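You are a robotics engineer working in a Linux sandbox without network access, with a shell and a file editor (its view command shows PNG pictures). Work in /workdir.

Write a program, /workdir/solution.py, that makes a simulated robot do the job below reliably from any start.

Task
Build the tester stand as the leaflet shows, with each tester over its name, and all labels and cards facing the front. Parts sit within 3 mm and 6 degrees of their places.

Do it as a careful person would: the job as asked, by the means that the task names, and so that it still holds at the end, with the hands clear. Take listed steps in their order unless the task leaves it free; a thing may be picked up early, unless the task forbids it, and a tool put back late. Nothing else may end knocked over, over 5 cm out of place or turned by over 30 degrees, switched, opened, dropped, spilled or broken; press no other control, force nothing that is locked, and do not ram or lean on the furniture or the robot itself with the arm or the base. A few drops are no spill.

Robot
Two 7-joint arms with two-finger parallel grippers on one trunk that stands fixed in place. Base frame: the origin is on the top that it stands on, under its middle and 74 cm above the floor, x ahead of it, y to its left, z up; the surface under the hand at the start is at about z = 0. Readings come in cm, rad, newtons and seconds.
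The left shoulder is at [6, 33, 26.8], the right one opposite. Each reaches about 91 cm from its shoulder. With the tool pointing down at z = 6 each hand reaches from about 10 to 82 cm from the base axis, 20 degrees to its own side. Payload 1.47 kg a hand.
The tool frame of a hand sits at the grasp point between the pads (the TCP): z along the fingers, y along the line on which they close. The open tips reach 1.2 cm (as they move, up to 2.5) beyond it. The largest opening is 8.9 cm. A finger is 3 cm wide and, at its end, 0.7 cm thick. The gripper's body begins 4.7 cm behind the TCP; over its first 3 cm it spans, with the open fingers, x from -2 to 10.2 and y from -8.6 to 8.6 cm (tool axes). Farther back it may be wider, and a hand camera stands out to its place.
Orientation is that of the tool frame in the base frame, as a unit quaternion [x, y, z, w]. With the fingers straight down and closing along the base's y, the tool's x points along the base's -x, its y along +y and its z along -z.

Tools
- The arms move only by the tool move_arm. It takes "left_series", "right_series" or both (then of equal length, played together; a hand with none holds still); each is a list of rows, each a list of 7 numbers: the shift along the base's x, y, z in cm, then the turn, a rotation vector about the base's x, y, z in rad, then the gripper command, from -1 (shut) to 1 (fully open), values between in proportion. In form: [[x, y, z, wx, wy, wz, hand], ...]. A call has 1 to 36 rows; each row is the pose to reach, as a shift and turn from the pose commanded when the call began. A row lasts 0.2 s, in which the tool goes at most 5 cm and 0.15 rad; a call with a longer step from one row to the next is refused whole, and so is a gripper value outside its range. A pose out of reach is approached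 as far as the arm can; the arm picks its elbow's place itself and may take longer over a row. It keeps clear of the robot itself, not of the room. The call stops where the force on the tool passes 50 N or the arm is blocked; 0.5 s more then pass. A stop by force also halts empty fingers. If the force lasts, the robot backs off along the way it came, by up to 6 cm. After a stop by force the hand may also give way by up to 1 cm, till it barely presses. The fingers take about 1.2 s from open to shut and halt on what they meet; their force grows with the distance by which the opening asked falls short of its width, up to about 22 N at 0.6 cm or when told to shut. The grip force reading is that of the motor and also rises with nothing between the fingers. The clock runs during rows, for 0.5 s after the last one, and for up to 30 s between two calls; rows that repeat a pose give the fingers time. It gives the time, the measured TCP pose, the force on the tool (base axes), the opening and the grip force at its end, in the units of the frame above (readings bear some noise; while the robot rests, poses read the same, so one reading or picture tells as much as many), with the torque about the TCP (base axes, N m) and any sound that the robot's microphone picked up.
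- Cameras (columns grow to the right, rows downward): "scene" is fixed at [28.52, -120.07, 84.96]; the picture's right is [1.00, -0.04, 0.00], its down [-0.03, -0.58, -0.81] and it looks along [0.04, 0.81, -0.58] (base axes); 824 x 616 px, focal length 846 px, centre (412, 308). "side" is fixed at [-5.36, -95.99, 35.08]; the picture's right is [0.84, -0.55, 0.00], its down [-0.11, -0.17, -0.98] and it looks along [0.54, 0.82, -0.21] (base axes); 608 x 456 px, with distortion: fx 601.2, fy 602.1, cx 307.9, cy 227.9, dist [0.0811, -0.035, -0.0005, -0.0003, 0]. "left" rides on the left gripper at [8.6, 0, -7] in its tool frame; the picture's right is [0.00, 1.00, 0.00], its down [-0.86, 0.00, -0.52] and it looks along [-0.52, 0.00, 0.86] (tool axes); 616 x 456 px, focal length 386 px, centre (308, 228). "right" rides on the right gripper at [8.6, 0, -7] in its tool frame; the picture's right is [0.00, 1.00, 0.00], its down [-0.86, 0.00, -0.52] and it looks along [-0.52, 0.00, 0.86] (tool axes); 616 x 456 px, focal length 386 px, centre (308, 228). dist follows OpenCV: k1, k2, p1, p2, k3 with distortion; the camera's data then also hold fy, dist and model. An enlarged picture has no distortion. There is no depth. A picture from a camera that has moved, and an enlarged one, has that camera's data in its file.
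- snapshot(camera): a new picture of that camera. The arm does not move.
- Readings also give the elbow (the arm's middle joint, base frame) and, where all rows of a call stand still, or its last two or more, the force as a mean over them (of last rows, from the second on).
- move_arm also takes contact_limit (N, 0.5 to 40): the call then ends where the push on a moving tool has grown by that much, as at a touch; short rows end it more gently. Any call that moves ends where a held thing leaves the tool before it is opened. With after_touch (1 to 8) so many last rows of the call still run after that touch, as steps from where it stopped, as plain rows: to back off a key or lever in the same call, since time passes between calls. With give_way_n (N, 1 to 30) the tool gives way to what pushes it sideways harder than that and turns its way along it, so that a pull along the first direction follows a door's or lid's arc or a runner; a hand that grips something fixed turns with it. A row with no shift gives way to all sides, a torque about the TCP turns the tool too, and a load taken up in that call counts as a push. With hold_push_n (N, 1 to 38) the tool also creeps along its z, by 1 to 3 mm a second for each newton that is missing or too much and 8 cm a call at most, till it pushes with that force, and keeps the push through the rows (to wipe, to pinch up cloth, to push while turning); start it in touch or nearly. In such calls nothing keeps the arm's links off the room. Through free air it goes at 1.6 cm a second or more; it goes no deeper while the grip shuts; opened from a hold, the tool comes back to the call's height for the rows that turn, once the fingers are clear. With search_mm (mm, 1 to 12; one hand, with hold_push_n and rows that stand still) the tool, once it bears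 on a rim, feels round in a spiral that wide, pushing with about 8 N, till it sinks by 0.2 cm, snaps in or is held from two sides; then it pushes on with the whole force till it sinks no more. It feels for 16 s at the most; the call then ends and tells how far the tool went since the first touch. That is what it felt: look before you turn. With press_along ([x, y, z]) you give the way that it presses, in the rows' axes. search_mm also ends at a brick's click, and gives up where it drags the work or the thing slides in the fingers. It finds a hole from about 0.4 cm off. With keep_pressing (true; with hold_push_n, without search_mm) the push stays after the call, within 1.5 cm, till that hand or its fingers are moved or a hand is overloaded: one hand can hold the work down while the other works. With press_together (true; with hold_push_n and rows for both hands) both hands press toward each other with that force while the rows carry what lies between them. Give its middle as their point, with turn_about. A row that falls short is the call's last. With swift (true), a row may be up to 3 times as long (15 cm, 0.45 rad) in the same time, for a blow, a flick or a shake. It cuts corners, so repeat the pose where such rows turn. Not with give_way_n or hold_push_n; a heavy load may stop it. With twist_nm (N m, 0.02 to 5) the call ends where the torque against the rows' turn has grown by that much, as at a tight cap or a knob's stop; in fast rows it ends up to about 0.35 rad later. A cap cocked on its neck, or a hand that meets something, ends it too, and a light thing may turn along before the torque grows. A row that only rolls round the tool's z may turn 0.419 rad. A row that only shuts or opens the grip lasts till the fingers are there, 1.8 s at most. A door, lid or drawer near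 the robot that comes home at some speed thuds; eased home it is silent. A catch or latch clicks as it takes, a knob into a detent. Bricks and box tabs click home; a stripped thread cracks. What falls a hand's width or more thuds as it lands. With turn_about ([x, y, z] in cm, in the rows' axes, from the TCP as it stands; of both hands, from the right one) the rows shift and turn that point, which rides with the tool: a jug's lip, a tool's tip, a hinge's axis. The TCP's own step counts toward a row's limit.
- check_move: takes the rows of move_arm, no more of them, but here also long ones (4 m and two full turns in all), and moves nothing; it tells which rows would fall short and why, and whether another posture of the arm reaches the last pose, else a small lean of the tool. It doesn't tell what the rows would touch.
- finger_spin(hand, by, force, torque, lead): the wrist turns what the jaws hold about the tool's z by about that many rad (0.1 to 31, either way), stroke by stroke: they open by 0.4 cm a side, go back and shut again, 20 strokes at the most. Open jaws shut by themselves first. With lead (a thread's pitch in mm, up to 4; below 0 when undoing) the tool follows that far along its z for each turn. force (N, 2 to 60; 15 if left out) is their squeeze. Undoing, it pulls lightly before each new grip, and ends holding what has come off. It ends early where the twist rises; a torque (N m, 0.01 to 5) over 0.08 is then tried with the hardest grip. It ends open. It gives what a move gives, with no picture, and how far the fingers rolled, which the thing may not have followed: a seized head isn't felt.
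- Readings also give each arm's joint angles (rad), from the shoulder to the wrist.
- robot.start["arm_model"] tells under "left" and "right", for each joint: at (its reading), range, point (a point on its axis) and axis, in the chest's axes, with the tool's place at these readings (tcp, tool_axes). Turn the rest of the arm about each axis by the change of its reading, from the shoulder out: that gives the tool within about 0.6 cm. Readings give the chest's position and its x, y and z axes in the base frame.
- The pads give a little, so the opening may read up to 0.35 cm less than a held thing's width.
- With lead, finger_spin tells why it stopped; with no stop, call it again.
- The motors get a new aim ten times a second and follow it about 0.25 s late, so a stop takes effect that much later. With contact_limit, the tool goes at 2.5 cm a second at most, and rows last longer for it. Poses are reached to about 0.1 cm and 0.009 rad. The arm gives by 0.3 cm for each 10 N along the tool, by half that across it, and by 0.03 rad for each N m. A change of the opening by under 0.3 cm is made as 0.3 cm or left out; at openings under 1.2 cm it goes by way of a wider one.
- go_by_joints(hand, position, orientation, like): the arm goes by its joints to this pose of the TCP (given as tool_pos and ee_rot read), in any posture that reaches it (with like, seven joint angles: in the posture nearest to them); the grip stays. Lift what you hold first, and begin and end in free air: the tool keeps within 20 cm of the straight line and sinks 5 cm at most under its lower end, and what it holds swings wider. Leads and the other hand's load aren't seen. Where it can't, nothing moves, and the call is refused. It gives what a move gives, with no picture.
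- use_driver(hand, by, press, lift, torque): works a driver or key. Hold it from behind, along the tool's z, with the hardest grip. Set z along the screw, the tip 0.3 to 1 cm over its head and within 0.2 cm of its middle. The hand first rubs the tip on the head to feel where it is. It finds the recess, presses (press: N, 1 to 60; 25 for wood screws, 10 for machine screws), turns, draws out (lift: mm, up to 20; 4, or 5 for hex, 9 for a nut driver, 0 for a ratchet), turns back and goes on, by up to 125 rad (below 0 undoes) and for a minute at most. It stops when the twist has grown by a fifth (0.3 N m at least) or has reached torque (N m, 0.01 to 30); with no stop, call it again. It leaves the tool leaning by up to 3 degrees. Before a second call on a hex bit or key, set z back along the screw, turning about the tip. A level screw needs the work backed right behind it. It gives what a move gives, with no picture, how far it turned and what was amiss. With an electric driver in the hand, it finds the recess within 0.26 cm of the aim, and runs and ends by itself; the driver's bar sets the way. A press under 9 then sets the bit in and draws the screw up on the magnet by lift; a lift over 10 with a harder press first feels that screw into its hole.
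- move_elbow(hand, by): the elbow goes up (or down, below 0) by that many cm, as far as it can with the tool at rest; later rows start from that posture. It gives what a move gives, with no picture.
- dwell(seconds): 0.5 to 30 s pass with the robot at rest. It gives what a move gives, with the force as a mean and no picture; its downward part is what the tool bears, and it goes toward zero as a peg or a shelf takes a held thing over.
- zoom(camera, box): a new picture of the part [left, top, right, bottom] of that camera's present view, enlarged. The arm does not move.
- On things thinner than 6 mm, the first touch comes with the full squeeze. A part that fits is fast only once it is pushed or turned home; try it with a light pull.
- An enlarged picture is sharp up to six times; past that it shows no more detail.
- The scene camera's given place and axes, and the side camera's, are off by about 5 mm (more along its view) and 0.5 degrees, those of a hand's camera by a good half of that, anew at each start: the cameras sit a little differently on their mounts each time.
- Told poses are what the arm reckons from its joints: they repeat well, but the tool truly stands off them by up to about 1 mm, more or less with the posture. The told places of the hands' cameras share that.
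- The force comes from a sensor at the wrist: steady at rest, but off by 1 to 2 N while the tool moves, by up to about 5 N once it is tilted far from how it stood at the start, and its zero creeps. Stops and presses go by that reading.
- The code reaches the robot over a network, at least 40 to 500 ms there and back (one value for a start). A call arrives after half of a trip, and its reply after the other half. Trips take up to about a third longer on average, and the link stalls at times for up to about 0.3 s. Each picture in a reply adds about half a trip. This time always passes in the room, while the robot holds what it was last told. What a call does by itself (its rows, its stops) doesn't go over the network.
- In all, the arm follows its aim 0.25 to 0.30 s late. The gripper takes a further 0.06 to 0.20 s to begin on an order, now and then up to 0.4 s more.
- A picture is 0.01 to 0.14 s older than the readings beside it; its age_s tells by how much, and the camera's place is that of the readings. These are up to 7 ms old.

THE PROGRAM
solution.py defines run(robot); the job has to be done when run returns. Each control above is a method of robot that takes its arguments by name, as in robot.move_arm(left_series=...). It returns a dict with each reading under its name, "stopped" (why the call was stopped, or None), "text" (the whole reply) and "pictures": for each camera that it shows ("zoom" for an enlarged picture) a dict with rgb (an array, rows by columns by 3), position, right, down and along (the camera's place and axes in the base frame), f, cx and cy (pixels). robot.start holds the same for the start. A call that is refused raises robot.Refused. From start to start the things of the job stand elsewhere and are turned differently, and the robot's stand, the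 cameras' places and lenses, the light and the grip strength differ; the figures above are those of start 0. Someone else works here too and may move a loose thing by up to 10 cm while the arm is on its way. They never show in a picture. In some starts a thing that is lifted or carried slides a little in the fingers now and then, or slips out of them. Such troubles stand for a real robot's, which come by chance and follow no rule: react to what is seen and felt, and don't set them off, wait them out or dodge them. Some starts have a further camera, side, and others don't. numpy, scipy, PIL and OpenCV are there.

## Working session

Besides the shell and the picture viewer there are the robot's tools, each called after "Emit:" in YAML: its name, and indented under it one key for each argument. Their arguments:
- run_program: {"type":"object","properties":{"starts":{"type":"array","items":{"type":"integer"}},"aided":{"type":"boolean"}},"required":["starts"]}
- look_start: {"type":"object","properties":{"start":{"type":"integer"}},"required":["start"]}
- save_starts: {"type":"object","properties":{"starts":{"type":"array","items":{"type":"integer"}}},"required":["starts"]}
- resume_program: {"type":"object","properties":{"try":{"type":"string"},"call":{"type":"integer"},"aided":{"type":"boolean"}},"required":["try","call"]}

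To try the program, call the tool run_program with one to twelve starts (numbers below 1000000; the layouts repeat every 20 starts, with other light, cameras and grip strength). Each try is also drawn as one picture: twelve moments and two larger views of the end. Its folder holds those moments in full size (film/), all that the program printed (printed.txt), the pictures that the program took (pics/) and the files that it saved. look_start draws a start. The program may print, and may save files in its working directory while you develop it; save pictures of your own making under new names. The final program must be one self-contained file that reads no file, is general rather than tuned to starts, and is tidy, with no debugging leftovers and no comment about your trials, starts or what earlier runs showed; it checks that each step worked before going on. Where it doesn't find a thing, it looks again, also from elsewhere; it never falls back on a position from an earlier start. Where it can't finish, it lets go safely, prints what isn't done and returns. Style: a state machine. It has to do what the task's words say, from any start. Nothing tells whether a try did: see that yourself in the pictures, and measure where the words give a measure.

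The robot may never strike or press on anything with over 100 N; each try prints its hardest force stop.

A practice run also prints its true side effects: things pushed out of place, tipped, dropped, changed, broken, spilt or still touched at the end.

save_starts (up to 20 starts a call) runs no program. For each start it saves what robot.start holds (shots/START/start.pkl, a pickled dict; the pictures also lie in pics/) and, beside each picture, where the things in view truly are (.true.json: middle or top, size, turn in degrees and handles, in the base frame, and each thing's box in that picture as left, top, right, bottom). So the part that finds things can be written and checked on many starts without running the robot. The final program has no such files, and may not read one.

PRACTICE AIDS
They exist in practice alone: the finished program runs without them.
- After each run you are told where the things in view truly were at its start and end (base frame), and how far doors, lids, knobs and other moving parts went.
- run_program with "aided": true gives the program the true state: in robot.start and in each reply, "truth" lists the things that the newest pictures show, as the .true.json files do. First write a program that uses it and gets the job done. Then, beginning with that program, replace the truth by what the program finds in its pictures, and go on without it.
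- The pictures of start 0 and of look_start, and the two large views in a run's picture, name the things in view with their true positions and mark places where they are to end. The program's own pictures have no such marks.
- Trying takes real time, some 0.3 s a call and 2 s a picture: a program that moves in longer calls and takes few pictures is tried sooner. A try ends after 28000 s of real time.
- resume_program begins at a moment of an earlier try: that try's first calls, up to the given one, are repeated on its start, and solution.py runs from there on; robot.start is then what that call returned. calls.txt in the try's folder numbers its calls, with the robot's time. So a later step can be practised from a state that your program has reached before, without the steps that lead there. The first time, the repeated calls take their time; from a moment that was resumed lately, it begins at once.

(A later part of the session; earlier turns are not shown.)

```bash
cd /workdir && wc -l src/* dev/* && cat src/a_geometry.py src/b_shapes.py
```

```text
   76 src/a_geometry.py
  230 src/b_shapes.py
  167 src/d_fit.py
  154 src/e_parts.py
  151 src/f_robot.py
  182 src/h_plan.py
   56 dev/dv.py
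    0 dev/m0.pkl
   33 dev/m1.py
   30 dev/m2.py
   33 dev/m3.py
    0 dev/ml0.pkl
   14 dev/mont.py
   17 dev/p1.py
   28 dev/p2.py
   24 dev/p3.py
   16 dev/p4.py
   48 dev/plib.py
   15 dev/rect.py
 1274 total
import functools
import itertools
from dataclasses import dataclass

import cv2
import numpy as np
from scipy.spatial.transform import Rotation

EX, EY, EZ = np.eye(3)


# ---------------------------------------------------------------- rigid motions
# A pose is a 4 x 4 matrix in cm; angles are in degrees unless named otherwise.

def pose(at=(0, 0, 0), turn=None):
    T = np.eye(4)
    T[:3, 3] = at
    if turn is not None:
        T[:3, :3] = turn
    return T


def shift(x=0.0, y=0.0, z=0.0):
    return pose((x, y, z))


def spin(axis, degrees):
    return pose(turn=Rotation.from_rotvec(np.radians(degrees) * np.asarray(axis, float)).as_matrix())


def twist(x):
    """The pose for a shift and a rotation vector (rad)."""
    return pose(x[:3], Rotation.from_rotvec(x[3:]).as_matrix())


def inverse(T):
    return pose(-T[:3, :3].T @ T[:3, 3], T[:3, :3].T)


def carry(T, points):
    return np.asarray(points, float) @ T[:3, :3].T + T[:3, 3]


def step_between(A, B):
    """Shift and rotation vector (rad), in base axes, that lead from pose A to pose B."""
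    return np.r_[B[:3, 3] - A[:3, 3], Rotation.from_matrix(B[:3, :3] @ A[:3, :3].T).as_rotvec()]


def stepped(A, step):
    return pose(A[:3, 3] + step[:3], Rotation.from_rotvec(step[3:]).as_matrix() @ A[:3, :3])


def apart(A, B):
    """Distance and angle between two poses."""
    step = step_between(A, B)
    return np.linalg.norm(step[:3]), np.degrees(np.linalg.norm(step[3:]))


def raised(T, dz):
    return shift(z=dz) @ T


def heading(T):
    return np.degrees(np.arctan2(T[1, 0], T[0, 0]))


def tilt(T):
    return np.degrees(np.arccos(np.clip(T[2, 2], -1, 1)))


def unit(v):
    return v / np.maximum(np.linalg.norm(v, axis=-1, keepdims=True), 1e-9)


def dot(a, b):
    return np.sum(a * b, axis=-1)


# ---------------------------------------------------------------- shapes
# A shape's frame lies in the middle of its foot: x to the right as seen from the front,
# y to the back, z up.

EDGE_PITCH = 0.25


def oval(a, b, power, angles):
    c, s = np.cos(angles), np.sin(angles)
    r = (np.abs(c) ** power + np.abs(s) ** power) ** (-1 / power)
    return np.stack([a * r * c, b * r * s], axis=-1)


def box_span(start, ray, low, high):
    """Where the lines start + t * ray enter and leave a box."""
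    ray = np.where(np.abs(ray) < 1e-9, 1e-9, ray)
    t0, t1 = (low - start) / ray, (high - start) / ray
    return np.minimum(t0, t1).max(axis=-1), np.maximum(t0, t1).min(axis=-1)


def box_distance(points, low, high):
    beyond = np.maximum(low - points, points - high)
    return np.linalg.norm(np.maximum(beyond, 0), axis=-1) + np.minimum(beyond.max(axis=-1), 0)


def box_skin(low, high, pitch):
    """Points on the faces of a box."""
    lines = [np.linspace(a, b, int(np.ceil(abs(b - a) / pitch)) + 1) for a, b in zip(low, high)]
    grid = np.stack(np.meshgrid(*lines, indexing="ij"), axis=-1)
    outer = np.ones(grid.shape[:3], bool)
    outer[1:-1, 1:-1, 1:-1] = False
    return grid[outer]


class Blocks:
    """A shape made of boxes with rounded edges and of holes with chamfered mouths."""

    def __init__(self):
        self.boxes = []
        self.edges = np.zeros((0, 15))

    def add_edge(self, points, tangent, normal_a, normal_b, radius=0.0, weight=1.0, detail=0.0):
        """An edge between two faces. One of a hole has a detail: the width it takes to tell it."""
        columns = [np.broadcast_to(v, points.shape) for v in (points, tangent, normal_a, normal_b)]
        extras = np.broadcast_to([radius, weight, detail], (len(points), 3))
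        self.edges = np.vstack([self.edges, np.hstack(columns + [extras])])

    def add_line(self, a, b, normal_a, normal_b, radius=0.0, weight=1.0, detail=0.0):
        length = np.linalg.norm(b - a)
        count = max(2, int(length / EDGE_PITCH + 0.5))
        trim = min(0.3 * length, 0.08 + radius)
        along = np.linspace(trim, length - trim, count)[:, None]
        self.add_edge(a + along * unit(b - a), unit(b - a), normal_a, normal_b, radius, weight, detail)

    def add_box(self, size, at=(0, 0, 0), radius=0.0, weight=1.0, foot_weight=0.3):
        half = np.array(size) / 2
        middle = np.array(at) + EZ * half[2]
        self.boxes.append((middle - half, middle + half))
        axes = np.eye(3)
        for i, j, k in ((0, 1, 2), (1, 0, 2), (2, 0, 1)):
            for sj, sk in itertools.product((-1, 1), repeat=2):
                centre = middle + sj * half[j] * axes[j] + sk * half[k] * axes[k]
                share = foot_weight if k == 2 and sk < 0 else 1.0
                self.add_line(centre - half[i] * axes[i], centre + half[i] * axes[i],
                              sj * axes[j], sk * axes[k], radius, weight * share)
        return self

    def add_square_hole(self, at, size, chamfer):
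        half = np.array(size) / 2
        for (i, out), side in itertools.product(((0, EX), (1, EY)), (-1, 1)):
            along, slope = np.cross(EZ, out), unit(EZ - side * out)
            for grow, depth, other, detail in ((chamfer, 0, EZ, chamfer), (0, chamfer, -side * out, 1.0)):
                centre = np.array(at) + side * out * (half[i] + grow) - EZ * depth
                reach = along * (half[1 - i] + grow)
                self.add_line(centre - reach, centre + reach, slope, other, detail=detail)
        return self

    def add_oval_hole(self, at, size, power, chamfer):
        angles = np.linspace(0, 2 * np.pi, 48, endpoint=False)
        ring = np.c_[oval(size[0] / 2, size[1] / 2, power, angles), np.zeros(len(angles))]
        tangent = unit(np.roll(ring, -1, 0) - np.roll(ring, 1, 0))
        out = np.cross(tangent, EZ)
        self.add_edge(ring + at + chamfer * out, tangent, unit(EZ - out), EZ, detail=chamfer)
        self.add_edge(ring + at - chamfer * EZ, tangent, unit(EZ - out), -out, detail=1.0)
        return self

    @property
    def bounds(self):
        return np.min([b[0] for b in self.boxes], 0), np.max([b[1] for b in self.boxes], 0)

    def contour(self, eye, focal):
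        """Points of the edges seen from the eye, the direction across each, and their weights."""
        points, tangent, a, b = (self.edges[:, i:i + 3] for i in (0, 3, 6, 9))
        radius, weight, detail = self.edges[:, 12:13], self.edges[:, 13], self.edges[:, 14]
        ray = unit(eye - points)
        sees_a, sees_b = dot(a, ray) > 0, dot(b, ray) > 0
        across = unit(np.cross(ray, tangent))
        across *= np.where(dot(across, a + b) < 0, -1, 1)[:, None]
        inner = sees_a & sees_b
        points = points + radius * (np.where(inner[:, None], unit(a + b), across) - a - b)
        weight = weight * np.where(inner & (radius[:, 0] > 0), 0.3, 1.0)
        keep = (sees_a | sees_b) & (np.abs(dot(ray, tangent)) < 0.985)
        resolved = detail * focal > 3 * np.linalg.norm(eye - points, axis=1)
        keep &= np.where(detail > 0, resolved | ~inner, ~self.hides(points, eye, -0.02 - 0.3 * radius.max()))
        return points[keep], across[keep], weight[keep]

    def hides(self, points, eye, margin):
        hidden = np.zeros(len(points), bool)
        for low, high in self.boxes:
            enter, leave = box_span(points, eye - points, low - margin, high + margin)
            hidden |= (enter < leave) & (leave > 0) & (enter < 1)
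        return hidden

    def distance(self, points):
        return np.min([box_distance(points, low, high) for low, high in self.boxes], axis=0)

    def hull(self):
        return np.vstack([box_skin(low, high, 1.0) for low, high in self.boxes])


class Bottle:
    """A shape with oval sections, given as rows of height, half width and half depth."""

    def __init__(self, sections, power, cap_from, cap_power):
        self.sections = np.array(sections, float)
        self.power, self.cap_from, self.cap_power = power, cap_from, cap_power
        top = self.sections[-1, 0]
        corner = np.array([*self.sections[:, 1:].max(axis=0), top])
        self.bounds = corner * [-1, -1, 0], corner
        self.boxes = [self.bounds]
        run = np.r_[0, np.cumsum(np.linalg.norm(np.diff(self.sections, axis=0), axis=1))]
        stops = np.linspace(0, run[-1], int(top / 0.1))
        z, a, b = (np.interp(stops, run, column)[:, None] for column in self.sections.T)
        angles = np.linspace(0, 2 * np.pi, 64, endpoint=False)
        rings = oval(a, b, self.power_at(z), angles)
        self.skin = np.dstack([rings, np.broadcast_to(z, rings.shape[:2])])
        around = np.roll(self.skin, -1, 1) - np.roll(self.skin, 1, 1)
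        self.normals = unit(np.cross(around, np.gradient(self.skin, axis=0)))
        self.normals[0], self.normals[-1] = -EZ, EZ
        a, b = self.half_widths(cap_from)
        self.seam = np.c_[oval(a, b, self.power_at(cap_from), angles[::2]), np.full(32, cap_from)]

    def power_at(self, z):
        return np.interp(z, [self.cap_from - 1, self.cap_from], [self.power, self.cap_power])

    def half_widths(self, z):
        return (np.interp(z, self.sections[:, 0], self.sections[:, i]) for i in (1, 2))

    def contour(self, eye, focal):
        facing = dot(self.normals, unit(eye - self.skin))
        points, across, weights = [], [], []
        for axis, weight in ((0, 0.7), (1, 0.4)):
            ahead = [np.roll(v, -1, axis) for v in (facing, self.skin, self.normals)]
            turns = facing * ahead[0] < 0
            turns[-1] &= axis == 1
            share = (facing[turns] / (facing[turns] - ahead[0][turns]))[:, None]
            points.append(self.skin[turns] * (1 - share) + ahead[1][turns] * share)
            across.append(unit(self.normals[turns] * (1 - share) + ahead[2][turns] * share))
            weights.append(np.full(len(share), weight))
        tangent, ray = unit(np.roll(self.seam, -1, 0) - np.roll(self.seam, 1, 0)), unit(eye - self.seam)
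        front = dot(np.cross(tangent, EZ), ray) > 0.15
        points.append(self.seam[front])
        across.append(unit(np.cross(ray, tangent))[front])
        weights.append(np.ones(front.sum()))
        points, across, weights = (np.concatenate(v) for v in (points, across, weights))
        keep = ~self.hides(points, eye, -0.05)
        return points[keep], across[keep], weights[keep]

    def hides(self, points, eye, margin):
        low, high = self.bounds
        enter, leave = box_span(points, eye - points, low - margin, high + margin)
        enter = np.maximum(enter, 0)
        hidden = enter < leave
        t = np.linspace(enter[hidden], leave[hidden], 24)[..., None]
        x, y, z = np.moveaxis(points[hidden] + t * (eye - points[hidden]), -1, 0)
        a, b = (np.maximum(w + margin, 1e-3) for w in self.half_widths(z))
        power = self.power_at(z)
        hidden[hidden] = (np.abs(x / a) ** power + np.abs(y / b) ** power < 1).any(axis=0)
        return hidden

    def distance(self, points):
        x, y, z = np.moveaxis(points, -1, 0)
        a, b = self.half_widths(np.clip(z, 0.3, self.bounds[1][2] - 0.3))
        power = self.power_at(z)
        level = np.maximum((np.abs(x / a) ** power + np.abs(y / b) ** power) ** (1 / power), 1e-6)
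        beyond = np.stack([0.9 * np.hypot(x, y) * (1 - 1 / level), np.maximum(-z, z - self.bounds[1][2])])
        return np.linalg.norm(np.maximum(beyond, 0), axis=0) + np.minimum(beyond.max(axis=0), 0)

    def hull(self):
        return np.vstack([self.skin[:-1:8, ::4].reshape(-1, 3), self.skin[-1, ::4]])


OPEN = 8.9


def finger_tip(width):
    """How far the finger tips reach beyond the TCP at an opening."""
    return np.sqrt(5.5 ** 2 - (width / 2 - 0.82) ** 2) - 3.0


@functools.lru_cache(maxsize=None)
def gripper_boxes(width):
    """The gripper as boxes in its tool frame, the two fingers first."""
    tip, half = finger_tip(width), width / 2
    boxes = [((-1.5, half, tip - 4.1), (1.5, half + 0.65, tip)),
             ((-0.8, half, tip - 4.1), (0.8, half + 1.3, tip - 0.8)),
             ((-1.4, half, -4.8), (1.4, half + 1.6, tip - 4.1))]
    joint, elbow = np.array([0, half + 1.2, tip - 4.6]), np.array([0, 4.55 + 0.42 * width, tip - 6.7 - 0.17 * width])
    for a, b in ((joint, elbow), (elbow, np.array([0, 4.0, -8.5]))):
        boxes += [(middle - (0.75, 0.55, 0.55), middle + (0.75, 0.55, 0.55)) for middle in np.linspace(a, b, 6)]
    boxes = [box for low, high in boxes
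             for box in ((low, high), ((low[0], -high[1], low[2]), (high[0], -low[1], high[2])))]
    boxes += [((-2.0, -5.1, -8.2), (3.0, 5.1, -4.7)), ((-2.6, -3.5, -8.2), (3.3, 3.5, -6.5)),
              ((-2.8, -5.1, -15.0), (3.2, 5.1, -8.2)), ((-3.7, -3.7, -26.0), (3.7, 3.7, -8.2)),
              ((-5.5, -1.7, -11.9), (-3.2, 1.7, -8.2)), ((3.5, -0.6, -12.8), (8.2, 0.6, -9.0)),
              ((8.2, -1.3, -10.0), (10.9, 1.3, -6.5))]
    return [(np.array(low), np.array(high)) for low, high in boxes]


@functools.lru_cache(maxsize=None)
def gripper_skin(width, pitch=0.7):
    return np.vstack([box_skin(low, high, pitch) for low, high in gripper_boxes(width)])


def gripper_shape(width, with_camera):
    shape = Blocks()
    shape.boxes = gripper_boxes(round(width, 1))[:None if with_camera else -2]
    return shape
```

```bash
cd /workdir && cat src/d_fit.py src/e_parts.py
```

```text
# ---------------------------------------------------------------- fitting shapes to pictures

class Placed:
    """Anything whose pose T can be estimated: a thing, a camera's mount or an arm's error."""

    def __init__(self, T=None, shape=None):
        self.T = np.eye(4) if T is None else T
        self.shape = shape

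    def hides(self, points, eye, margin):
        back = inverse(self.T)
        return self.shape.hides(carry(back, points), carry(back, eye), margin)


class View:
    """One picture, the pose of its camera and the parts of the robot that may hide things."""

    def __init__(self, picture, mount=None, error=None, hands=()):
        self.rgb = np.asarray(picture["rgb"], np.float32)
        self.f, self.centre = picture["f"], np.array([picture["cx"], picture["cy"]]) - 0.5
        self.size = np.array(self.rgb.shape[1::-1])
        axes = np.column_stack([picture[key] for key in ("right", "down", "along")])
        self.told = pose(picture["position"], Rotation.from_matrix(axes).as_matrix())
        self.mount, self.error, self.hands = mount or Placed(), error or Placed(), list(hands)
        self.blurs = {}

    @property
    def camera(self):
        return self.error.T @ self.told @ self.mount.T

    def project(self, points):
        """Pixels and depths of points in the base frame."""
        local = carry(inverse(self.camera), points)
        depth = np.maximum(local[..., 2], 1e-3)
        return self.centre + self.f * local[..., :2] / depth[..., None], depth

    def rays(self, pixels):
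        flat = (np.asarray(pixels, float) - self.centre) / self.f
        return np.concatenate([flat, np.ones_like(flat[..., :1])], axis=-1) @ self.camera[:3, :3].T

    def within(self, pixels, border=0.0):
        return np.all((pixels >= border) & (pixels <= self.size - 1 - border), axis=-1)

    def blurred(self, sigma):
        sigma = 0.7 * 2 ** max(0, round(np.log2(sigma / 0.7)))
        if sigma not in self.blurs:
            self.blurs[sigma] = cv2.GaussianBlur(self.rgb, (0, 0), sigma)
        return self.blurs[sigma]

    def slope(self, points):
        """How the pixels of points change with their places: n x 2 x 3."""
        pixels, depth = self.project(points)
        axes = self.camera[:3, :3].T
        return (self.f * axes[:2] - (pixels - self.centre)[..., None] * axes[2]) / depth[:, None, None]


def sample(image, pixels):
    flat = np.asarray(pixels, np.float32).reshape(-1, 2)
    padded = np.zeros((len(flat) // 1024 + 1, 1024, 2), np.float32)
    padded.reshape(-1, 2)[:len(flat)] = flat
    values = cv2.remap(image, padded, None, cv2.INTER_LINEAR, borderMode=cv2.BORDER_REPLICATE)
    return values.reshape(-1, *image.shape[2:])[:len(flat)].reshape(pixels.shape[:-1] + image.shape[2:])


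class EdgeMatch:
    """The edges that a picture shows near the contour of a thing, up to reach (cm) away."""

    TAPS, PEAKS = 29, 4

    def __init__(self, view, thing, reach, others):
        self.view, self.thing = view, thing
        eye = view.camera[:3, 3]
        local, across, weight = thing.shape.contour(carry(inverse(thing.T), eye), view.f)
        points = carry(thing.T, local)
        pixels, depth = view.project(points)
        keep = view.within(pixels, 4) & (depth > 3)
        for other in view.hands + [other for other in others if other is not thing]:
            keep[keep] = ~other.hides(points[keep], eye, 0.06)
        self.local, self.weight, self.pixels = local[keep], weight[keep], pixels[keep]
        self.scale = view.f / depth[keep]
        if len(self.local):
            self.normal = unit((across[keep] @ thing.T[:3, :3].T @ view.camera[:3, :3])[:, :2])
            self.find_peaks(reach)

    def find_peaks(self, reach):
        half = self.TAPS // 2
        self.span = np.maximum(reach * self.scale, 2.0)
        step = np.maximum(self.span / (half - 2), 0.5)
        sideways = self.normal[:, ::-1] * [1, -1] * np.maximum(0.04 * self.scale, 0.7)[:, None]
        offsets = np.arange(-half, half + 1) * step[:, None]
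        line = self.pixels[:, None] + offsets[..., None] * self.normal[:, None]
        image = self.view.blurred(0.7 * np.median(step))
        profile = np.mean([sample(image, line + k * sideways[:, None]) for k in range(-2, 3)], axis=0)
        change = np.linalg.norm(profile[:, 2:] - profile[:, :-2], axis=-1) / np.minimum(step, 1)[:, None]
        change /= np.sqrt(np.maximum(profile[:, 1:-1].mean(axis=-1), 30) / 130)
        before, middle, after = change[:, :-2], change[:, 1:-1], change[:, 2:]
        peak = (middle > before) & (middle >= after) & self.view.within(line[:, 2:-2], 1)
        best = np.argsort(-middle * peak, axis=1)[:, :self.PEAKS]
        before, middle, after, peak, offsets = (np.take_along_axis(v, best, 1) for v in (
            before, middle, after, peak, offsets[:, 2:-2]))
        bend = np.minimum(before - 2 * middle + after, -1e-6)
        self.found = offsets + step[:, None] * np.clip(0.5 * (before - after) / bend, -0.5, 0.5)
        floor = np.maximum(7.0, 0.25 * middle[:, :1])
        self.belief = peak * middle ** 3 / (middle ** 3 + floor ** 3)

    def gaps(self, width):
        """For each point, the way (px) to its likely edge and the trust in that edge."""
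        points = carry(self.thing.T, self.local)
        way = self.found - dot(self.view.project(points)[0] - self.pixels, self.normal)[:, None]
        odds = self.belief * np.exp(-0.5 * (way / width[:, None]) ** 2)
        total = odds.sum(axis=1)
        return points, dot(odds, way) / np.maximum(total, 1e-9), total / (total + 0.15)


def fit(views, things, free, reaches=(0.6, 0.3, 0.15, 0.1), others=()):
    """Adjusts the poses in free till the things' contours lie on the pictures' edges.

    free maps each pose holder to its likely error (3 shifts in cm, 3 turns in degrees), in its
    own frame or, given as a pair, in another frame. Returns the remaining errors likewise.
    """
    holders = list(free)
    frames = [free[h][1] if isinstance(free[h], tuple) and len(free[h]) == 2 else h.T for h in holders]
    spreads = [free[h][0] if isinstance(free[h], tuple) and len(free[h]) == 2 else free[h] for h in holders]
    units = np.tile([1, 1, 1] + [np.pi / 180] * 3, len(holders))
    prior = np.diag((np.maximum(np.concatenate(spreads), 1e-4) * units) ** -2.0)
    starts = [inverse(frame) @ holder.T for frame, holder in zip(frames, holders)]
    x, normal = np.zeros(len(prior)), prior
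    for reach in reaches:
        matches = [EdgeMatch(view, thing, reach, [*things, *others]) for view in views for thing in things]
        for share in (0.6, 0.45, 0.3, 0.22, 0.22):
            normal, pull = prior.copy(), -prior @ x
            for match in matches:
                if not len(match.local):
                    continue
                view, width = match.view, np.maximum(share * match.span, 0.7)
                points, way, trust = match.gaps(width)
                slope = np.einsum("ni,nij->nj", match.normal, view.slope(points))
                rows = np.zeros((len(points), len(x)))
                for holder, sign, outer in ((match.thing, 1, np.eye(4)), (view.error, -1, np.eye(4)),
                                            (view.mount, -1, view.error.T @ view.told)):
                    if holder in free:
                        i = 6 * holders.index(holder)
                        frame = outer @ frames[i // 6] @ pose(x[i:i + 3])
                        rows[:, i:i + 3] = sign * slope @ frame[:3, :3]
                        rows[:, i + 3:i + 6] = sign * np.cross(points - frame[:3, 3], slope) @ frame[:3, :3]
                weight = trust * match.weight / (1.0 + (0.03 * match.scale) ** 2 + width ** 2)
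                normal += rows.T @ (rows * weight[:, None])
                pull += rows.T @ (way * weight)
            x += np.linalg.solve(normal, pull)
            for i, holder in enumerate(holders):
                holder.T = frames[i] @ twist(x[6 * i:6 * i + 6]) @ starts[i]
    errors = np.sqrt(np.diag(np.linalg.inv(normal))) / units
    return {holder: errors[6 * i:6 * i + 6] for i, holder in enumerate(holders)}


def support(views, thing, others=(), slack=0.05):
    """The share of a thing's visible contour that lies on edges of the pictures."""
    got = total = 0.0
    for view in views:
        match = EdgeMatch(view, thing, 3 * slack, others)
        if len(match.local):
            close = np.abs(match.found) < np.maximum(slack * match.scale, 1.0)[:, None]
            got += match.weight @ np.minimum(1.5 * (match.belief * close).max(axis=1), 1)
            total += match.weight.sum()
    return got / max(total, 10.0)


# ---------------------------------------------------------------- the kit

STAND_TOP = 2.4
BACK_ROW, MIDDLE_ROW, FRONT_ROW = 4.23, -0.19, -4.4
SOCKET_X, POCKET_X = 9.18, 7.22
CHAMFER = 0.125
FINGERS_DOWN = pose(turn=[[0, -1, 0], [-1, 0, 0], [0, 0, -1]])


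@dataclass
class Grasp:
    """The tool's pose in a part's frame, the width between the pads and how much it is disliked."""
    tool: np.ndarray
    width: float
    cost: float

    @property
    def approach_opening(self):
        return round(min(self.width + 1.8, OPEN), 1)

    @property
    def release_opening(self):
        return round(self.width + 1.0, 1)


def grasps(widths, points, bite, leans):
    """Pinches at the given points, bite cm up the pads, leaning about the line on which they close.

    widths maps the hand's turn (0: its camera in front) to the part's width there and a cost.
    """
    found = []
    for (turn, (width, cost)), (point, extra), lean in itertools.product(widths.items(), points, leans):
        tool = pose(point) @ spin(EZ, turn) @ spin(EX, lean) @ FINGERS_DOWN @ shift(z=bite - finger_tip(width))
        found.append(Grasp(tool, width, cost + extra + abs(lean) / 40))
    return found


def both_ways(width, depth, depth_cost):
    return {0: (width, 0), 180: (width, 0), 90: (depth, depth_cost), 270: (depth, depth_cost)}


class Thing(Placed):
    def __init__(self, name, shape):
        super().__init__(shape=shape)
        self.name, self.known = name, False
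        self.skin = shape.hull()
        self.corners = np.array(list(itertools.product(*zip(*shape.bounds))))
        self.height = shape.bounds[1][2]

    def middle(self):
        return carry(self.T, EZ * self.height / 2)


class Part(Thing):
    """A thing with a seat in the stand's frame, which it enters at the height of the mouth."""

    def __init__(self, name, shape, seat, mouth, holds, faced, slack=0.05):
        super().__init__(name, shape)
        self.seat, self.depth, self.grasps = pose(seat), mouth - seat[2], holds
        self.faced, self.slack, self.seated = faced, slack, False


def make_stand():
    shape = Blocks().add_box((22.4, 11.2, STAND_TOP), radius=0.13, foot_weight=0.1)
    for side in (-1, 1):
        shape.add_square_hole((side * SOCKET_X, BACK_ROW, STAND_TOP), (1.66, 1.46), CHAMFER)
    shape.add_square_hole((0, MIDDLE_ROW, STAND_TOP), (5.92, 4.52), CHAMFER)
    shape.add_square_hole((0, FRONT_ROW, STAND_TOP), (7.19, 0.29), CHAMFER)
    shape.add_oval_hole((-POCKET_X, MIDDLE_ROW, STAND_TOP), (4.08, 2.35), 2.68, CHAMFER)
    shape.add_oval_hole((POCKET_X, MIDDLE_ROW, STAND_TOP), (4.43, 2.67), 3.18, CHAMFER)
    return Thing("stand", shape)


def make_card_board():
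    shape = Blocks().add_box((20, 17, 0.8), radius=0.15, foot_weight=0.1)
    for size, at in (((18.9, 1.76, 3.0), (0, 6.22)), ((8.2, 1.8, 1.3), (0, -5.8)),
                     ((2.8, 2.6, 2.1), (-6.5, -0.5)), ((2.8, 2.6, 2.1), (6.5, -0.5))):
        shape.add_box(size, (*at, 0.8), 0.12, weight=0.5, foot_weight=0.1)
    return Thing("card board", shape)


def make_tester_board():
    return Thing("tester board", Blocks().add_box((18, 17, 0.6), radius=0.15, foot_weight=0.1))


def make_post(name, side):
    shape = Blocks().add_box((0.56, 0.42, 10), weight=0.5, foot_weight=1)
    for flange in (-1, 1):
        shape.add_box((1.6, 0.49, 10), (0, flange * 0.455, 0), 0.08, foot_weight=1)
    holds = grasps(both_ways(1.6, 1.4, 0.3), [((0, 0, 8.2), 0)], 1.7, (0, 15, -15, 30, -30, 45, -45))
    return Part(name, shape, (side * SOCKET_X, BACK_ROW, 0.6), STAND_TOP, holds, False)


def make_header():
    shape = Blocks().add_box((17.6, 0.3, 17.0), foot_weight=1)
    holds = grasps({90: (0.3, 0), 270: (0.3, 0)}, [((0, 0, 15.0), 0)], 2.0, (0, -12, 12, -24))
    return Part("header card", shape, (0, BACK_ROW, STAND_TOP), 10.6, holds, True, slack=0.035)


def make_ticket():
    shape = Blocks().add_box((7.0, 0.2, 3.8), foot_weight=1)
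    points = [((x, 0, 3.1), abs(x) / 4) for x in (0, 2.2, -2.2, 2.8, -2.8, 3.3, -3.3)]
    holds = grasps({90: (0.2, 0), 270: (0.2, 0)}, points, 0.9, (0, 8, -8, 16, -16, 24, -24))
    return Part("price ticket", shape, (0, FRONT_ROW, 1.4), STAND_TOP, holds, True)


def make_plinth():
    shape = Blocks().add_box((5.8, 4.4, 3.2), radius=0.16, foot_weight=0.7)
    shape.add_oval_hole((0, 0, 3.2), (4.13, 2.645), 2.7, CHAMFER)
    points = [((0, 0, 2.3), 0), ((0, 0, 2.7), 0.3)]
    holds = grasps(both_ways(5.8, 4.4, 0), points, 0.9, (0, 15, -15, 22, 30, -30, 45, -45))
    return Part("plinth", shape, (0, MIDDLE_ROW, 1.8), STAND_TOP, holds, False)


def make_tester(name, shape, seat, mouth, hold_height):
    near = np.abs(shape.sections[:, 0] - hold_height) < 1.5
    width, depth = np.round(2 * shape.sections[near, 1:].max(axis=0), 1)
    holds = grasps(both_ways(width, depth, 0), [((0, 0, hold_height), 0)], 1.7,
                   (0, 15, -15, 20, 25, 30, -30, 35, 45, -45, 60, -60))
    return Part(name, shape, seat, mouth, holds, True)


NIGHT_LOTION = Bottle([(0, 1.77, 1.06), (0.12, 1.86, 1.14), (0.4, 1.93, 1.21), (1.5, 1.99, 1.24), (5.0, 2.02, 1.25),
                       (6.6, 2.0, 1.25), (7.4, 1.96, 1.23), (7.9, 1.87, 1.2), (8.25, 1.68, 1.19), (8.55, 1.33, 1.12),
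                       (8.75, 1.07, 1.07), (10.45, 1.02, 1.02), (10.55, 1.0, 1.0), (10.6, 0.88, 0.88)], 2.62, 8.72, 2.0)
HAND_LOTION = Bottle([(0, 1.78, 0.91), (0.12, 1.88, 1.0), (0.4, 1.94, 1.07), (1.5, 1.96, 1.11), (3.0, 1.94, 1.09),
                      (4.2, 1.85, 1.08), (5.4, 1.83, 1.06), (6.6, 1.85, 1.02), (7.4, 1.9, 1.0), (8.0, 1.94, 1.02),
                      (8.6, 1.79, 1.0), (9.2, 1.57, 0.97), (9.53, 1.35, 0.96), (9.65, 1.11, 0.8), (9.72, 0.44, 0.28)],
                     2.62, 7.88, 2.3)
FOOT_TALC = Bottle([(0, 1.88, 0.99), (0.12, 2.07, 1.18), (0.4, 2.16, 1.28), (1.3, 2.12, 1.28), (2.5, 2.06, 1.27),
                    (3.3, 1.93, 1.19), (4.1, 1.8, 1.14), (4.8, 1.71, 1.11), (5.4, 1.72, 1.1), (6.0, 1.93, 1.19),
                    (6.6, 2.05, 1.29), (8.27, 2.03, 1.29), (8.4, 1.95, 1.21), (8.47, 0.58, 0.43)], 2.84, 6.56, 2.23)


class Kit:
    """The things of the job; parts lists them in the order of the leaflet's steps."""

    def __init__(self):
        self.stand, self.card_board, self.tester_board = make_stand(), make_card_board(), make_tester_board()
        self.posts = [make_post("right post", 1), make_post("left post", -1)]
        self.header, self.plinth, self.ticket = make_header(), make_plinth(), make_ticket()
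        self.testers = [
            make_tester("night lotion", NIGHT_LOTION, (0, MIDDLE_ROW, 3.7), 5.0, 6.3),
            make_tester("foot talc", FOOT_TALC, (POCKET_X, MIDDLE_ROW, 1.1), STAND_TOP, 7.3),
            make_tester("hand lotion", HAND_LOTION, (-POCKET_X, MIDDLE_ROW, 1.1), STAND_TOP, 7.6)]
        self.parts = [*self.posts, self.header, self.plinth, *self.testers, self.ticket]
        self.holders = {self.posts[0]: shift(6.5, -0.5, 0.8), self.posts[1]: shift(-6.5, -0.5, 0.8),
                        self.header: shift(0, 6.22, 0.8), self.ticket: shift(0, -5.8, 0.8)}

    def things(self, *but):
        return [thing for thing in (self.stand, self.card_board, self.tester_board, *self.parts)
                if thing.known and thing not in but]
```

```bash
cd /workdir && cat src/f_robot.py src/h_plan.py
```

```text
# ---------------------------------------------------------------- the robot

SIDES = ("left", "right")
ROWS_PER_CALL = 36
WRIST = 24.7


class Trouble(Exception):
    """A step did not work as meant."""


def other(side):
    return SIDES[1 - SIDES.index(side)]


def wrapped(degrees):
    return (degrees + 180) % 360 - 180


def hand_yaw(tool):
    """The hand's turn about the vertical; 0 with its camera toward the robot."""
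    return np.degrees(np.arctan2(-tool[0, 1], tool[1, 1]))


def hand_pose(at, yaw=0.0, lean=0.0):
    return pose(at) @ spin(EZ, yaw - 90) @ spin(EX, lean) @ FINGERS_DOWN


@dataclass
class Leg:
    """A straight move of the tool, during which it turns about the vertical by the given angle."""
    start: np.ndarray
    end: np.ndarray
    turn: float = 0.0

    def poses(self, shares):
        rest = step_between(self.start, pose(self.end[:3, 3], (spin(EZ, -self.turn) @ self.end)[:3, :3]))
        poses = [stepped(self.start, share * rest) for share in shares]
        for share, T in zip(shares, poses):
            T[:3, :3] = spin(EZ, share * self.turn)[:3, :3] @ T[:3, :3]
        return poses

    def count(self, cm, degrees):
        rest = apart(self.start, spin(EZ, -self.turn) @ self.end)[1]
        return int(max(apart(self.start, self.end)[0] / cm, (abs(self.turn) + rest) / degrees)) + 1

    def even(self, cm, degrees):
        count = self.count(cm, degrees)
        return self.poses(np.arange(1, count + 1) / count)

    def eased(self, cm, degrees):
        count = self.count(cm, degrees)
        pace = np.minimum(1, (1 + np.minimum(np.arange(count + 2), np.arange(count + 2)[::-1])) / 3)
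        return self.poses(np.cumsum(pace) / pace.sum()) + [self.end]


class Rig:
    """The two arms and their cameras."""

    def __init__(self, robot):
        self.robot, self.reply = robot, robot.start
        self.opening = {side: OPEN for side in SIDES}
        self.mount = {side: Placed() for side in SIDES}
        self.lens, self.on_tool, self.shoulder, self.roll_sign = {}, {}, {}, {}
        for side in SIDES:
            self.lens[side] = View(robot.start["pictures"][side])
            self.on_tool[side] = inverse(self.tool(side)) @ self.lens[side].told
            model = robot.start["arm_model"][side]
            self.shoulder[side] = np.add(robot.start["chest position"], model["point"][0])
            self.roll_sign[side] = -np.sign(np.dot(model["axis"][6], self.tool(side)[:3, 2]))

    def tool(self, side):
        return pose(self.reply[side + "_tool_pos"], Rotation.from_quat(self.reply[side + "_ee_rot"]).as_matrix())

    def width(self, side):
        return float(np.clip(self.reply[side + "_grip_width"], 0, OPEN))

    def roll(self, side):
        return np.degrees(self.reply[side + "_joint angles"][6])

    def rows(self, side, start, poses):
        rows, last = [], np.zeros(3)
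        for T in poses:
            step = step_between(start, T)
            options = step[3:] + 2 * np.pi * np.outer((0, -1, 1), unit(step[3:]))
            last = options[np.argmin(np.linalg.norm(options - last, axis=1))]
            rows.append([*map(float, step[:3]), *map(float, last), 2 * self.opening[side] / OPEN - 1])
        return rows

    def reaches(self, side, legs):
        poses = [T for leg in legs for T in leg.even(25, 50)]
        try:
            reply = self.robot.check_move(**{side + "_series": self.rows(side, self.tool(side), poses)})
        except self.robot.Refused:
            return False
        return "fall short" not in reply["text"]

    def play(self, side, poses, **options):
        """Moves through the poses, one a row. Returns why the arm stopped early, or None."""
        start = self.tool(side)
        while poses:
            count = sum(1 for _ in itertools.takewhile(lambda T: apart(start, T)[1] < 165, poses[:ROWS_PER_CALL]))
            rows = self.rows(side, start, poses[:count])
            self.reply = self.robot.move_arm(**{side + "_series": rows}, **options)
            start, poses = poses[count - 1], poses[count:]
            if self.reply["stopped"]:
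                return self.reply["stopped"]
            distance, angle = apart(start, self.tool(side))
            if distance > 0.8 or angle > 3:
                return "fell short"
        return None

    def follow(self, side, legs, pace=4.0):
        return self.play(side, [T for leg in legs for T in leg.eased(pace, 7.5)])

    def feel(self, side, target, pace, force):
        """Goes straight to the target, pace cm a row, but no further than a touch."""
        return self.play(side, Leg(self.tool(side), target).even(pace, 3), contact_limit=force)

    def grip(self, side, opening):
        self.opening[side] = opening
        self.play(side, [self.tool(side)])

    def viewpoint(self, side, target, distance, yaw, lean, off_axis=0.0):
        """The tool pose at which the camera has the target that far away, off_axis degrees from its middle."""
        turn = hand_pose((0, 0, 0), yaw, lean)
        seen = carry(self.on_tool[side] @ spin(EX, off_axis), EZ * distance)
        return pose(target - carry(turn, seen)) @ turn

    def view(self, side, picture, error):
        hands = [Placed(self.tool(s), gripper_shape(self.width(s), s != side)) for s in SIDES]
        return View(picture, self.mount[side], error, hands)

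    def snapshot(self, side, error=None):
        return self.view(side, self.robot.snapshot(camera=side)["pictures"][side], error)

    def close_up(self, side, points, margin=1.0, error=None):
        """An enlarged picture of what surrounds the points."""
        lens = self.lens[side]
        lens.told, lens.mount = self.tool(side) @ self.on_tool[side], self.mount[side]
        pixels, depth = lens.project(np.atleast_2d(points))
        pad = margin * lens.f / np.median(depth)
        low, high = np.clip([pixels.min(axis=0) - pad, pixels.max(axis=0) + pad], 0, lens.size)
        size = lens.size * np.clip(np.max((high - low) / lens.size), 1 / 6, 1)
        if size[0] > 0.9 * lens.size[0]:
            return self.snapshot(side, error)
        corner = np.clip((low + high - size) / 2, 0, lens.size - size)
        reply = self.robot.zoom(camera=side, box=[int(v) for v in (*corner, *(corner + size))])
        return self.view(side, reply["pictures"]["zoom"], error)


# ---------------------------------------------------------------- planning

TIGHT, ROOMY = 0.3, 1.5
HOVER_GAP = 0.5
CARRY_GAP = 2.5


def clearance(points, things, enough=3.0):
    """The least distance from the points to the table and the things, up to enough."""
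    least = min(enough, points[:, 2].min())
    low, high = points.min(axis=0) - enough, points.max(axis=0) + enough
    for thing in things:
        corners = carry(thing.T, thing.corners)
        if np.all(corners.max(axis=0) > low) and np.all(corners.min(axis=0) < high):
            local = carry(inverse(thing.T), points)
            local = local[box_distance(local, *thing.shape.bounds) < least]
            if len(local):
                least = min(least, thing.shape.distance(local).min())
    return least


def approach_clearance(tool, opening, things):
    """How near the gripper comes to anything as it goes straight down to the tool pose."""
    points = carry(tool, gripper_skin(opening))
    points = points[points[:, 2] < 23]
    least = clearance(points, things)
    for lift in (1.5, 3, 5, 7.5, 10, 13):
        if least > 0:
            least = min(least, clearance(points + EZ * lift, things))
    return least


@dataclass
class Load:
    """A part in a hand, and its pose in the tool frame."""
    part: Part
    grasp: Grasp
    held: np.ndarray


@dataclass
class Plan:
    """Which hand takes a part, how, and where it sets it down: on its seat or, to grip it anew, aside."""
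    side: str
    grasp: Grasp
    goal: np.ndarray
    final: bool
    cost: float


class Planner:
    def __init__(self, rig, kit):
        self.rig, self.kit = rig, kit

    def stretch_cost(self, side, tool):
        """Grows where the arm is too folded or too stretched for a pose."""
        wrist = carry(tool, -EZ * WRIST)
        distance = np.linalg.norm(wrist - self.rig.shoulder[side])
        column = np.linalg.norm(carry(tool, gripper_skin(3.0, 3.0))[:, :2] - self.rig.shoulder[side][:2], axis=1)
        if not 19 < distance < 71 or column.min() < 5.5:
            return np.inf
        return max(0, 28 - distance) / 5 + max(0, distance - 62) / 5 + max(0, 9 - column.min()) / 3

    def turns(self, side, start, end, roll):
        """The ways to turn from start to end, each with the wrist's roll after it, the likeliest first."""
        bearing = [np.degrees(np.arctan2(*(T[:2, 3] - self.rig.shoulder[side][:2])[::-1])) for T in (start, end)]
        nearest = wrapped(hand_yaw(end) - hand_yaw(start))
        options = [(turn, roll + self.rig.roll_sign[side] * (turn - 0.6 * wrapped(bearing[1] - bearing[0])))
                   for turn in (nearest, nearest - 360, nearest + 360)]
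        return sorted((option for option in options if abs(option[1]) < 235),
                      key=lambda option: abs(option[0]) + 20 * max(0, abs(option[1]) - 175))

    def route(self, start, end, turn, opening, load=None):
        """Up, across and down again, as low as leaves room for the hand and its load."""
        points = gripper_skin(round(opening, 1), 1.5)
        things = self.kit.things(load and load.part)
        if load:
            points = np.vstack([points, carry(load.held, load.part.skin)])
        room = min(ROOMY, *(clearance(carry(T, points), things) - 0.05 for T in (start, end)))
        across = [Leg(start, end, turn)]
        for level in np.arange(max(start[2, 3], end[2, 3]), 55, 2.0):
            if all(clearance(carry(T, points), things) >= room for T in across[0].even(1.5, 7)):
                break
            across = [Leg(raised(start, level - start[2, 3]), raised(end, level - end[2, 3]), turn)]
            room = ROOMY
        legs = [Leg(start, across[0].start), *across, Leg(across[0].end, end)]
        return [leg for leg in legs if leg is across[0] or apart(leg.start, leg.end)[0] > 0.05]

    def routes(self, side, end, load=None):
        start = self.rig.tool(side)
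        for turn, _ in self.turns(side, start, end, self.rig.roll(side)):
            yield self.route(start, end, turn, self.rig.width(side), load)

    def lift_height(self, part, T):
        """How far a part has to rise from a pose to be clear of a holder, socket or pocket there."""
        skin = carry(T, part.skin)
        for lift in np.arange(CARRY_GAP, 14, 0.5):
            if clearance(skin + EZ * lift, self.kit.things(part)) > ROOMY:
                return lift
        return CARRY_GAP + part.depth

    def hover(self, part, grasp):
        """The pose above a grasp from which the fingers are clear of the part."""
        tool = part.T @ grasp.tool
        tips = carry(tool, gripper_skin(grasp.approach_opening, 1.5))[:, 2].min()
        return raised(tool, carry(part.T, part.corners)[:, 2].max() + 3.0 - tips)

    def grasp_cost(self, side, part, T, grasp, opening):
        tool = T @ grasp.tool
        if tool[2, 2] > -0.45 or abs(tool[2, 1]) > 0.3:
            return np.inf
        cost = self.stretch_cost(side, tool)
        if cost < np.inf:
            room = approach_clearance(tool, opening, self.kit.things(part))
            cost += 2.5 * max(0, 1.0 - room) if room > TIGHT else np.inf
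        return cost

    def seats(self, part):
        seat = self.kit.stand.T @ part.seat
        return [seat] if part.faced else [seat, seat @ spin(EZ, 180)]

    def direct_plans(self, side, part, T):
        plans = []
        for grasp in part.grasps:
            take = self.grasp_cost(side, part, T, grasp, grasp.approach_opening)
            if take < np.inf:
                for seat in self.seats(part):
                    put = self.grasp_cost(side, part, seat, grasp, grasp.release_opening)
                    facing = 0.5 * max(0, (seat @ grasp.tool)[0, 0] + 0.5)
                    plans.append(Plan(side, grasp, seat, True, grasp.cost + take + put + facing))
        return sorted((plan for plan in plans if plan.cost < np.inf), key=lambda plan: plan.cost)

    def free_spots(self, part):
        """Level places, on the tester board or the table, with room around them."""
        kit, spots = self.kit, []
        places = [kit.stand.T @ shift(x, y) for x in (-6, 0, 6) for y in (-10.5, 10.0)]
        if kit.tester_board.known:
            places += [kit.tester_board.T @ shift(x, y, 0.6) for x in (-5, 0, 5) for y in (-4.5, 0, 4.5)]
        for place in places:
            above = place[:3, 3] + EZ * np.array([[1.0], [3.0]])
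            room = min(thing.shape.distance(carry(inverse(thing.T), above)).min()
                       for thing in kit.things(part, kit.tester_board))
            if room > 4.4 and place[0, 3] > 17:
                spots.append((room, place[:3, 3]))
        return [at for _, at in sorted(spots, key=lambda spot: -spot[0])]

    def relay_plans(self, side, part):
        """Plans that stand a part somewhere from where a hand can take it to its seat."""
        takes = [(grasp.cost + self.grasp_cost(side, part, part.T, grasp, grasp.approach_opening), grasp)
                 for grasp in part.grasps]
        takes = sorted((take for take in takes if take[0] < np.inf), key=lambda take: take[0])[:10]
        onward = [(hand, grasp, grasp.cost + min(self.grasp_cost(hand, part, seat, grasp, grasp.release_opening)
                                                 for seat in self.seats(part)))
                  for hand in SIDES for grasp in part.grasps]
        onward = sorted((entry for entry in onward if entry[2] < np.inf), key=lambda entry: entry[2])[:6]
        plans = []
        for at, turn in itertools.product(self.free_spots(part)[:8] if takes else [], (0, -45, 45, -90, 90)):
            goal = pose(at) @ spin(EZ, turn - 90)
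            after = min((cost + self.grasp_cost(hand, part, goal, grasp, grasp.approach_opening)
                         for hand, grasp, cost in onward), default=np.inf)
            if after < np.inf:
                plans += [Plan(side, grasp, goal, False, cost + 2 * after + abs(turn) / 180
                               + self.grasp_cost(side, part, goal, grasp, grasp.release_opening))
                          for cost, grasp in takes]
        return sorted((plan for plan in plans if plan.cost < np.inf), key=lambda plan: plan.cost)

    def workable(self, part, plan):
        """Whether the arm, from where it is, can go through the whole plan."""
        side, grasp = plan.side, plan.grasp
        here, hover, take = self.rig.tool(side), self.hover(part, grasp), part.T @ grasp.tool
        lifted = raised(take, self.lift_height(part, part.T))
        put = plan.goal @ grasp.tool
        above = raised(put, CARRY_GAP + plan.final * part.depth)
        load = Load(part, grasp, inverse(grasp.tool))
        for turn, roll in self.turns(side, here, hover, self.rig.roll(side)):
            legs = self.route(here, hover, turn, grasp.approach_opening) + [Leg(hover, take), Leg(take, lifted)]
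            for onward, _ in self.turns(side, lifted, above, roll):
                if self.rig.reaches(side, legs + self.route(lifted, above, onward, grasp.width, load) + [Leg(above, put)]):
                    return True
        return False
```

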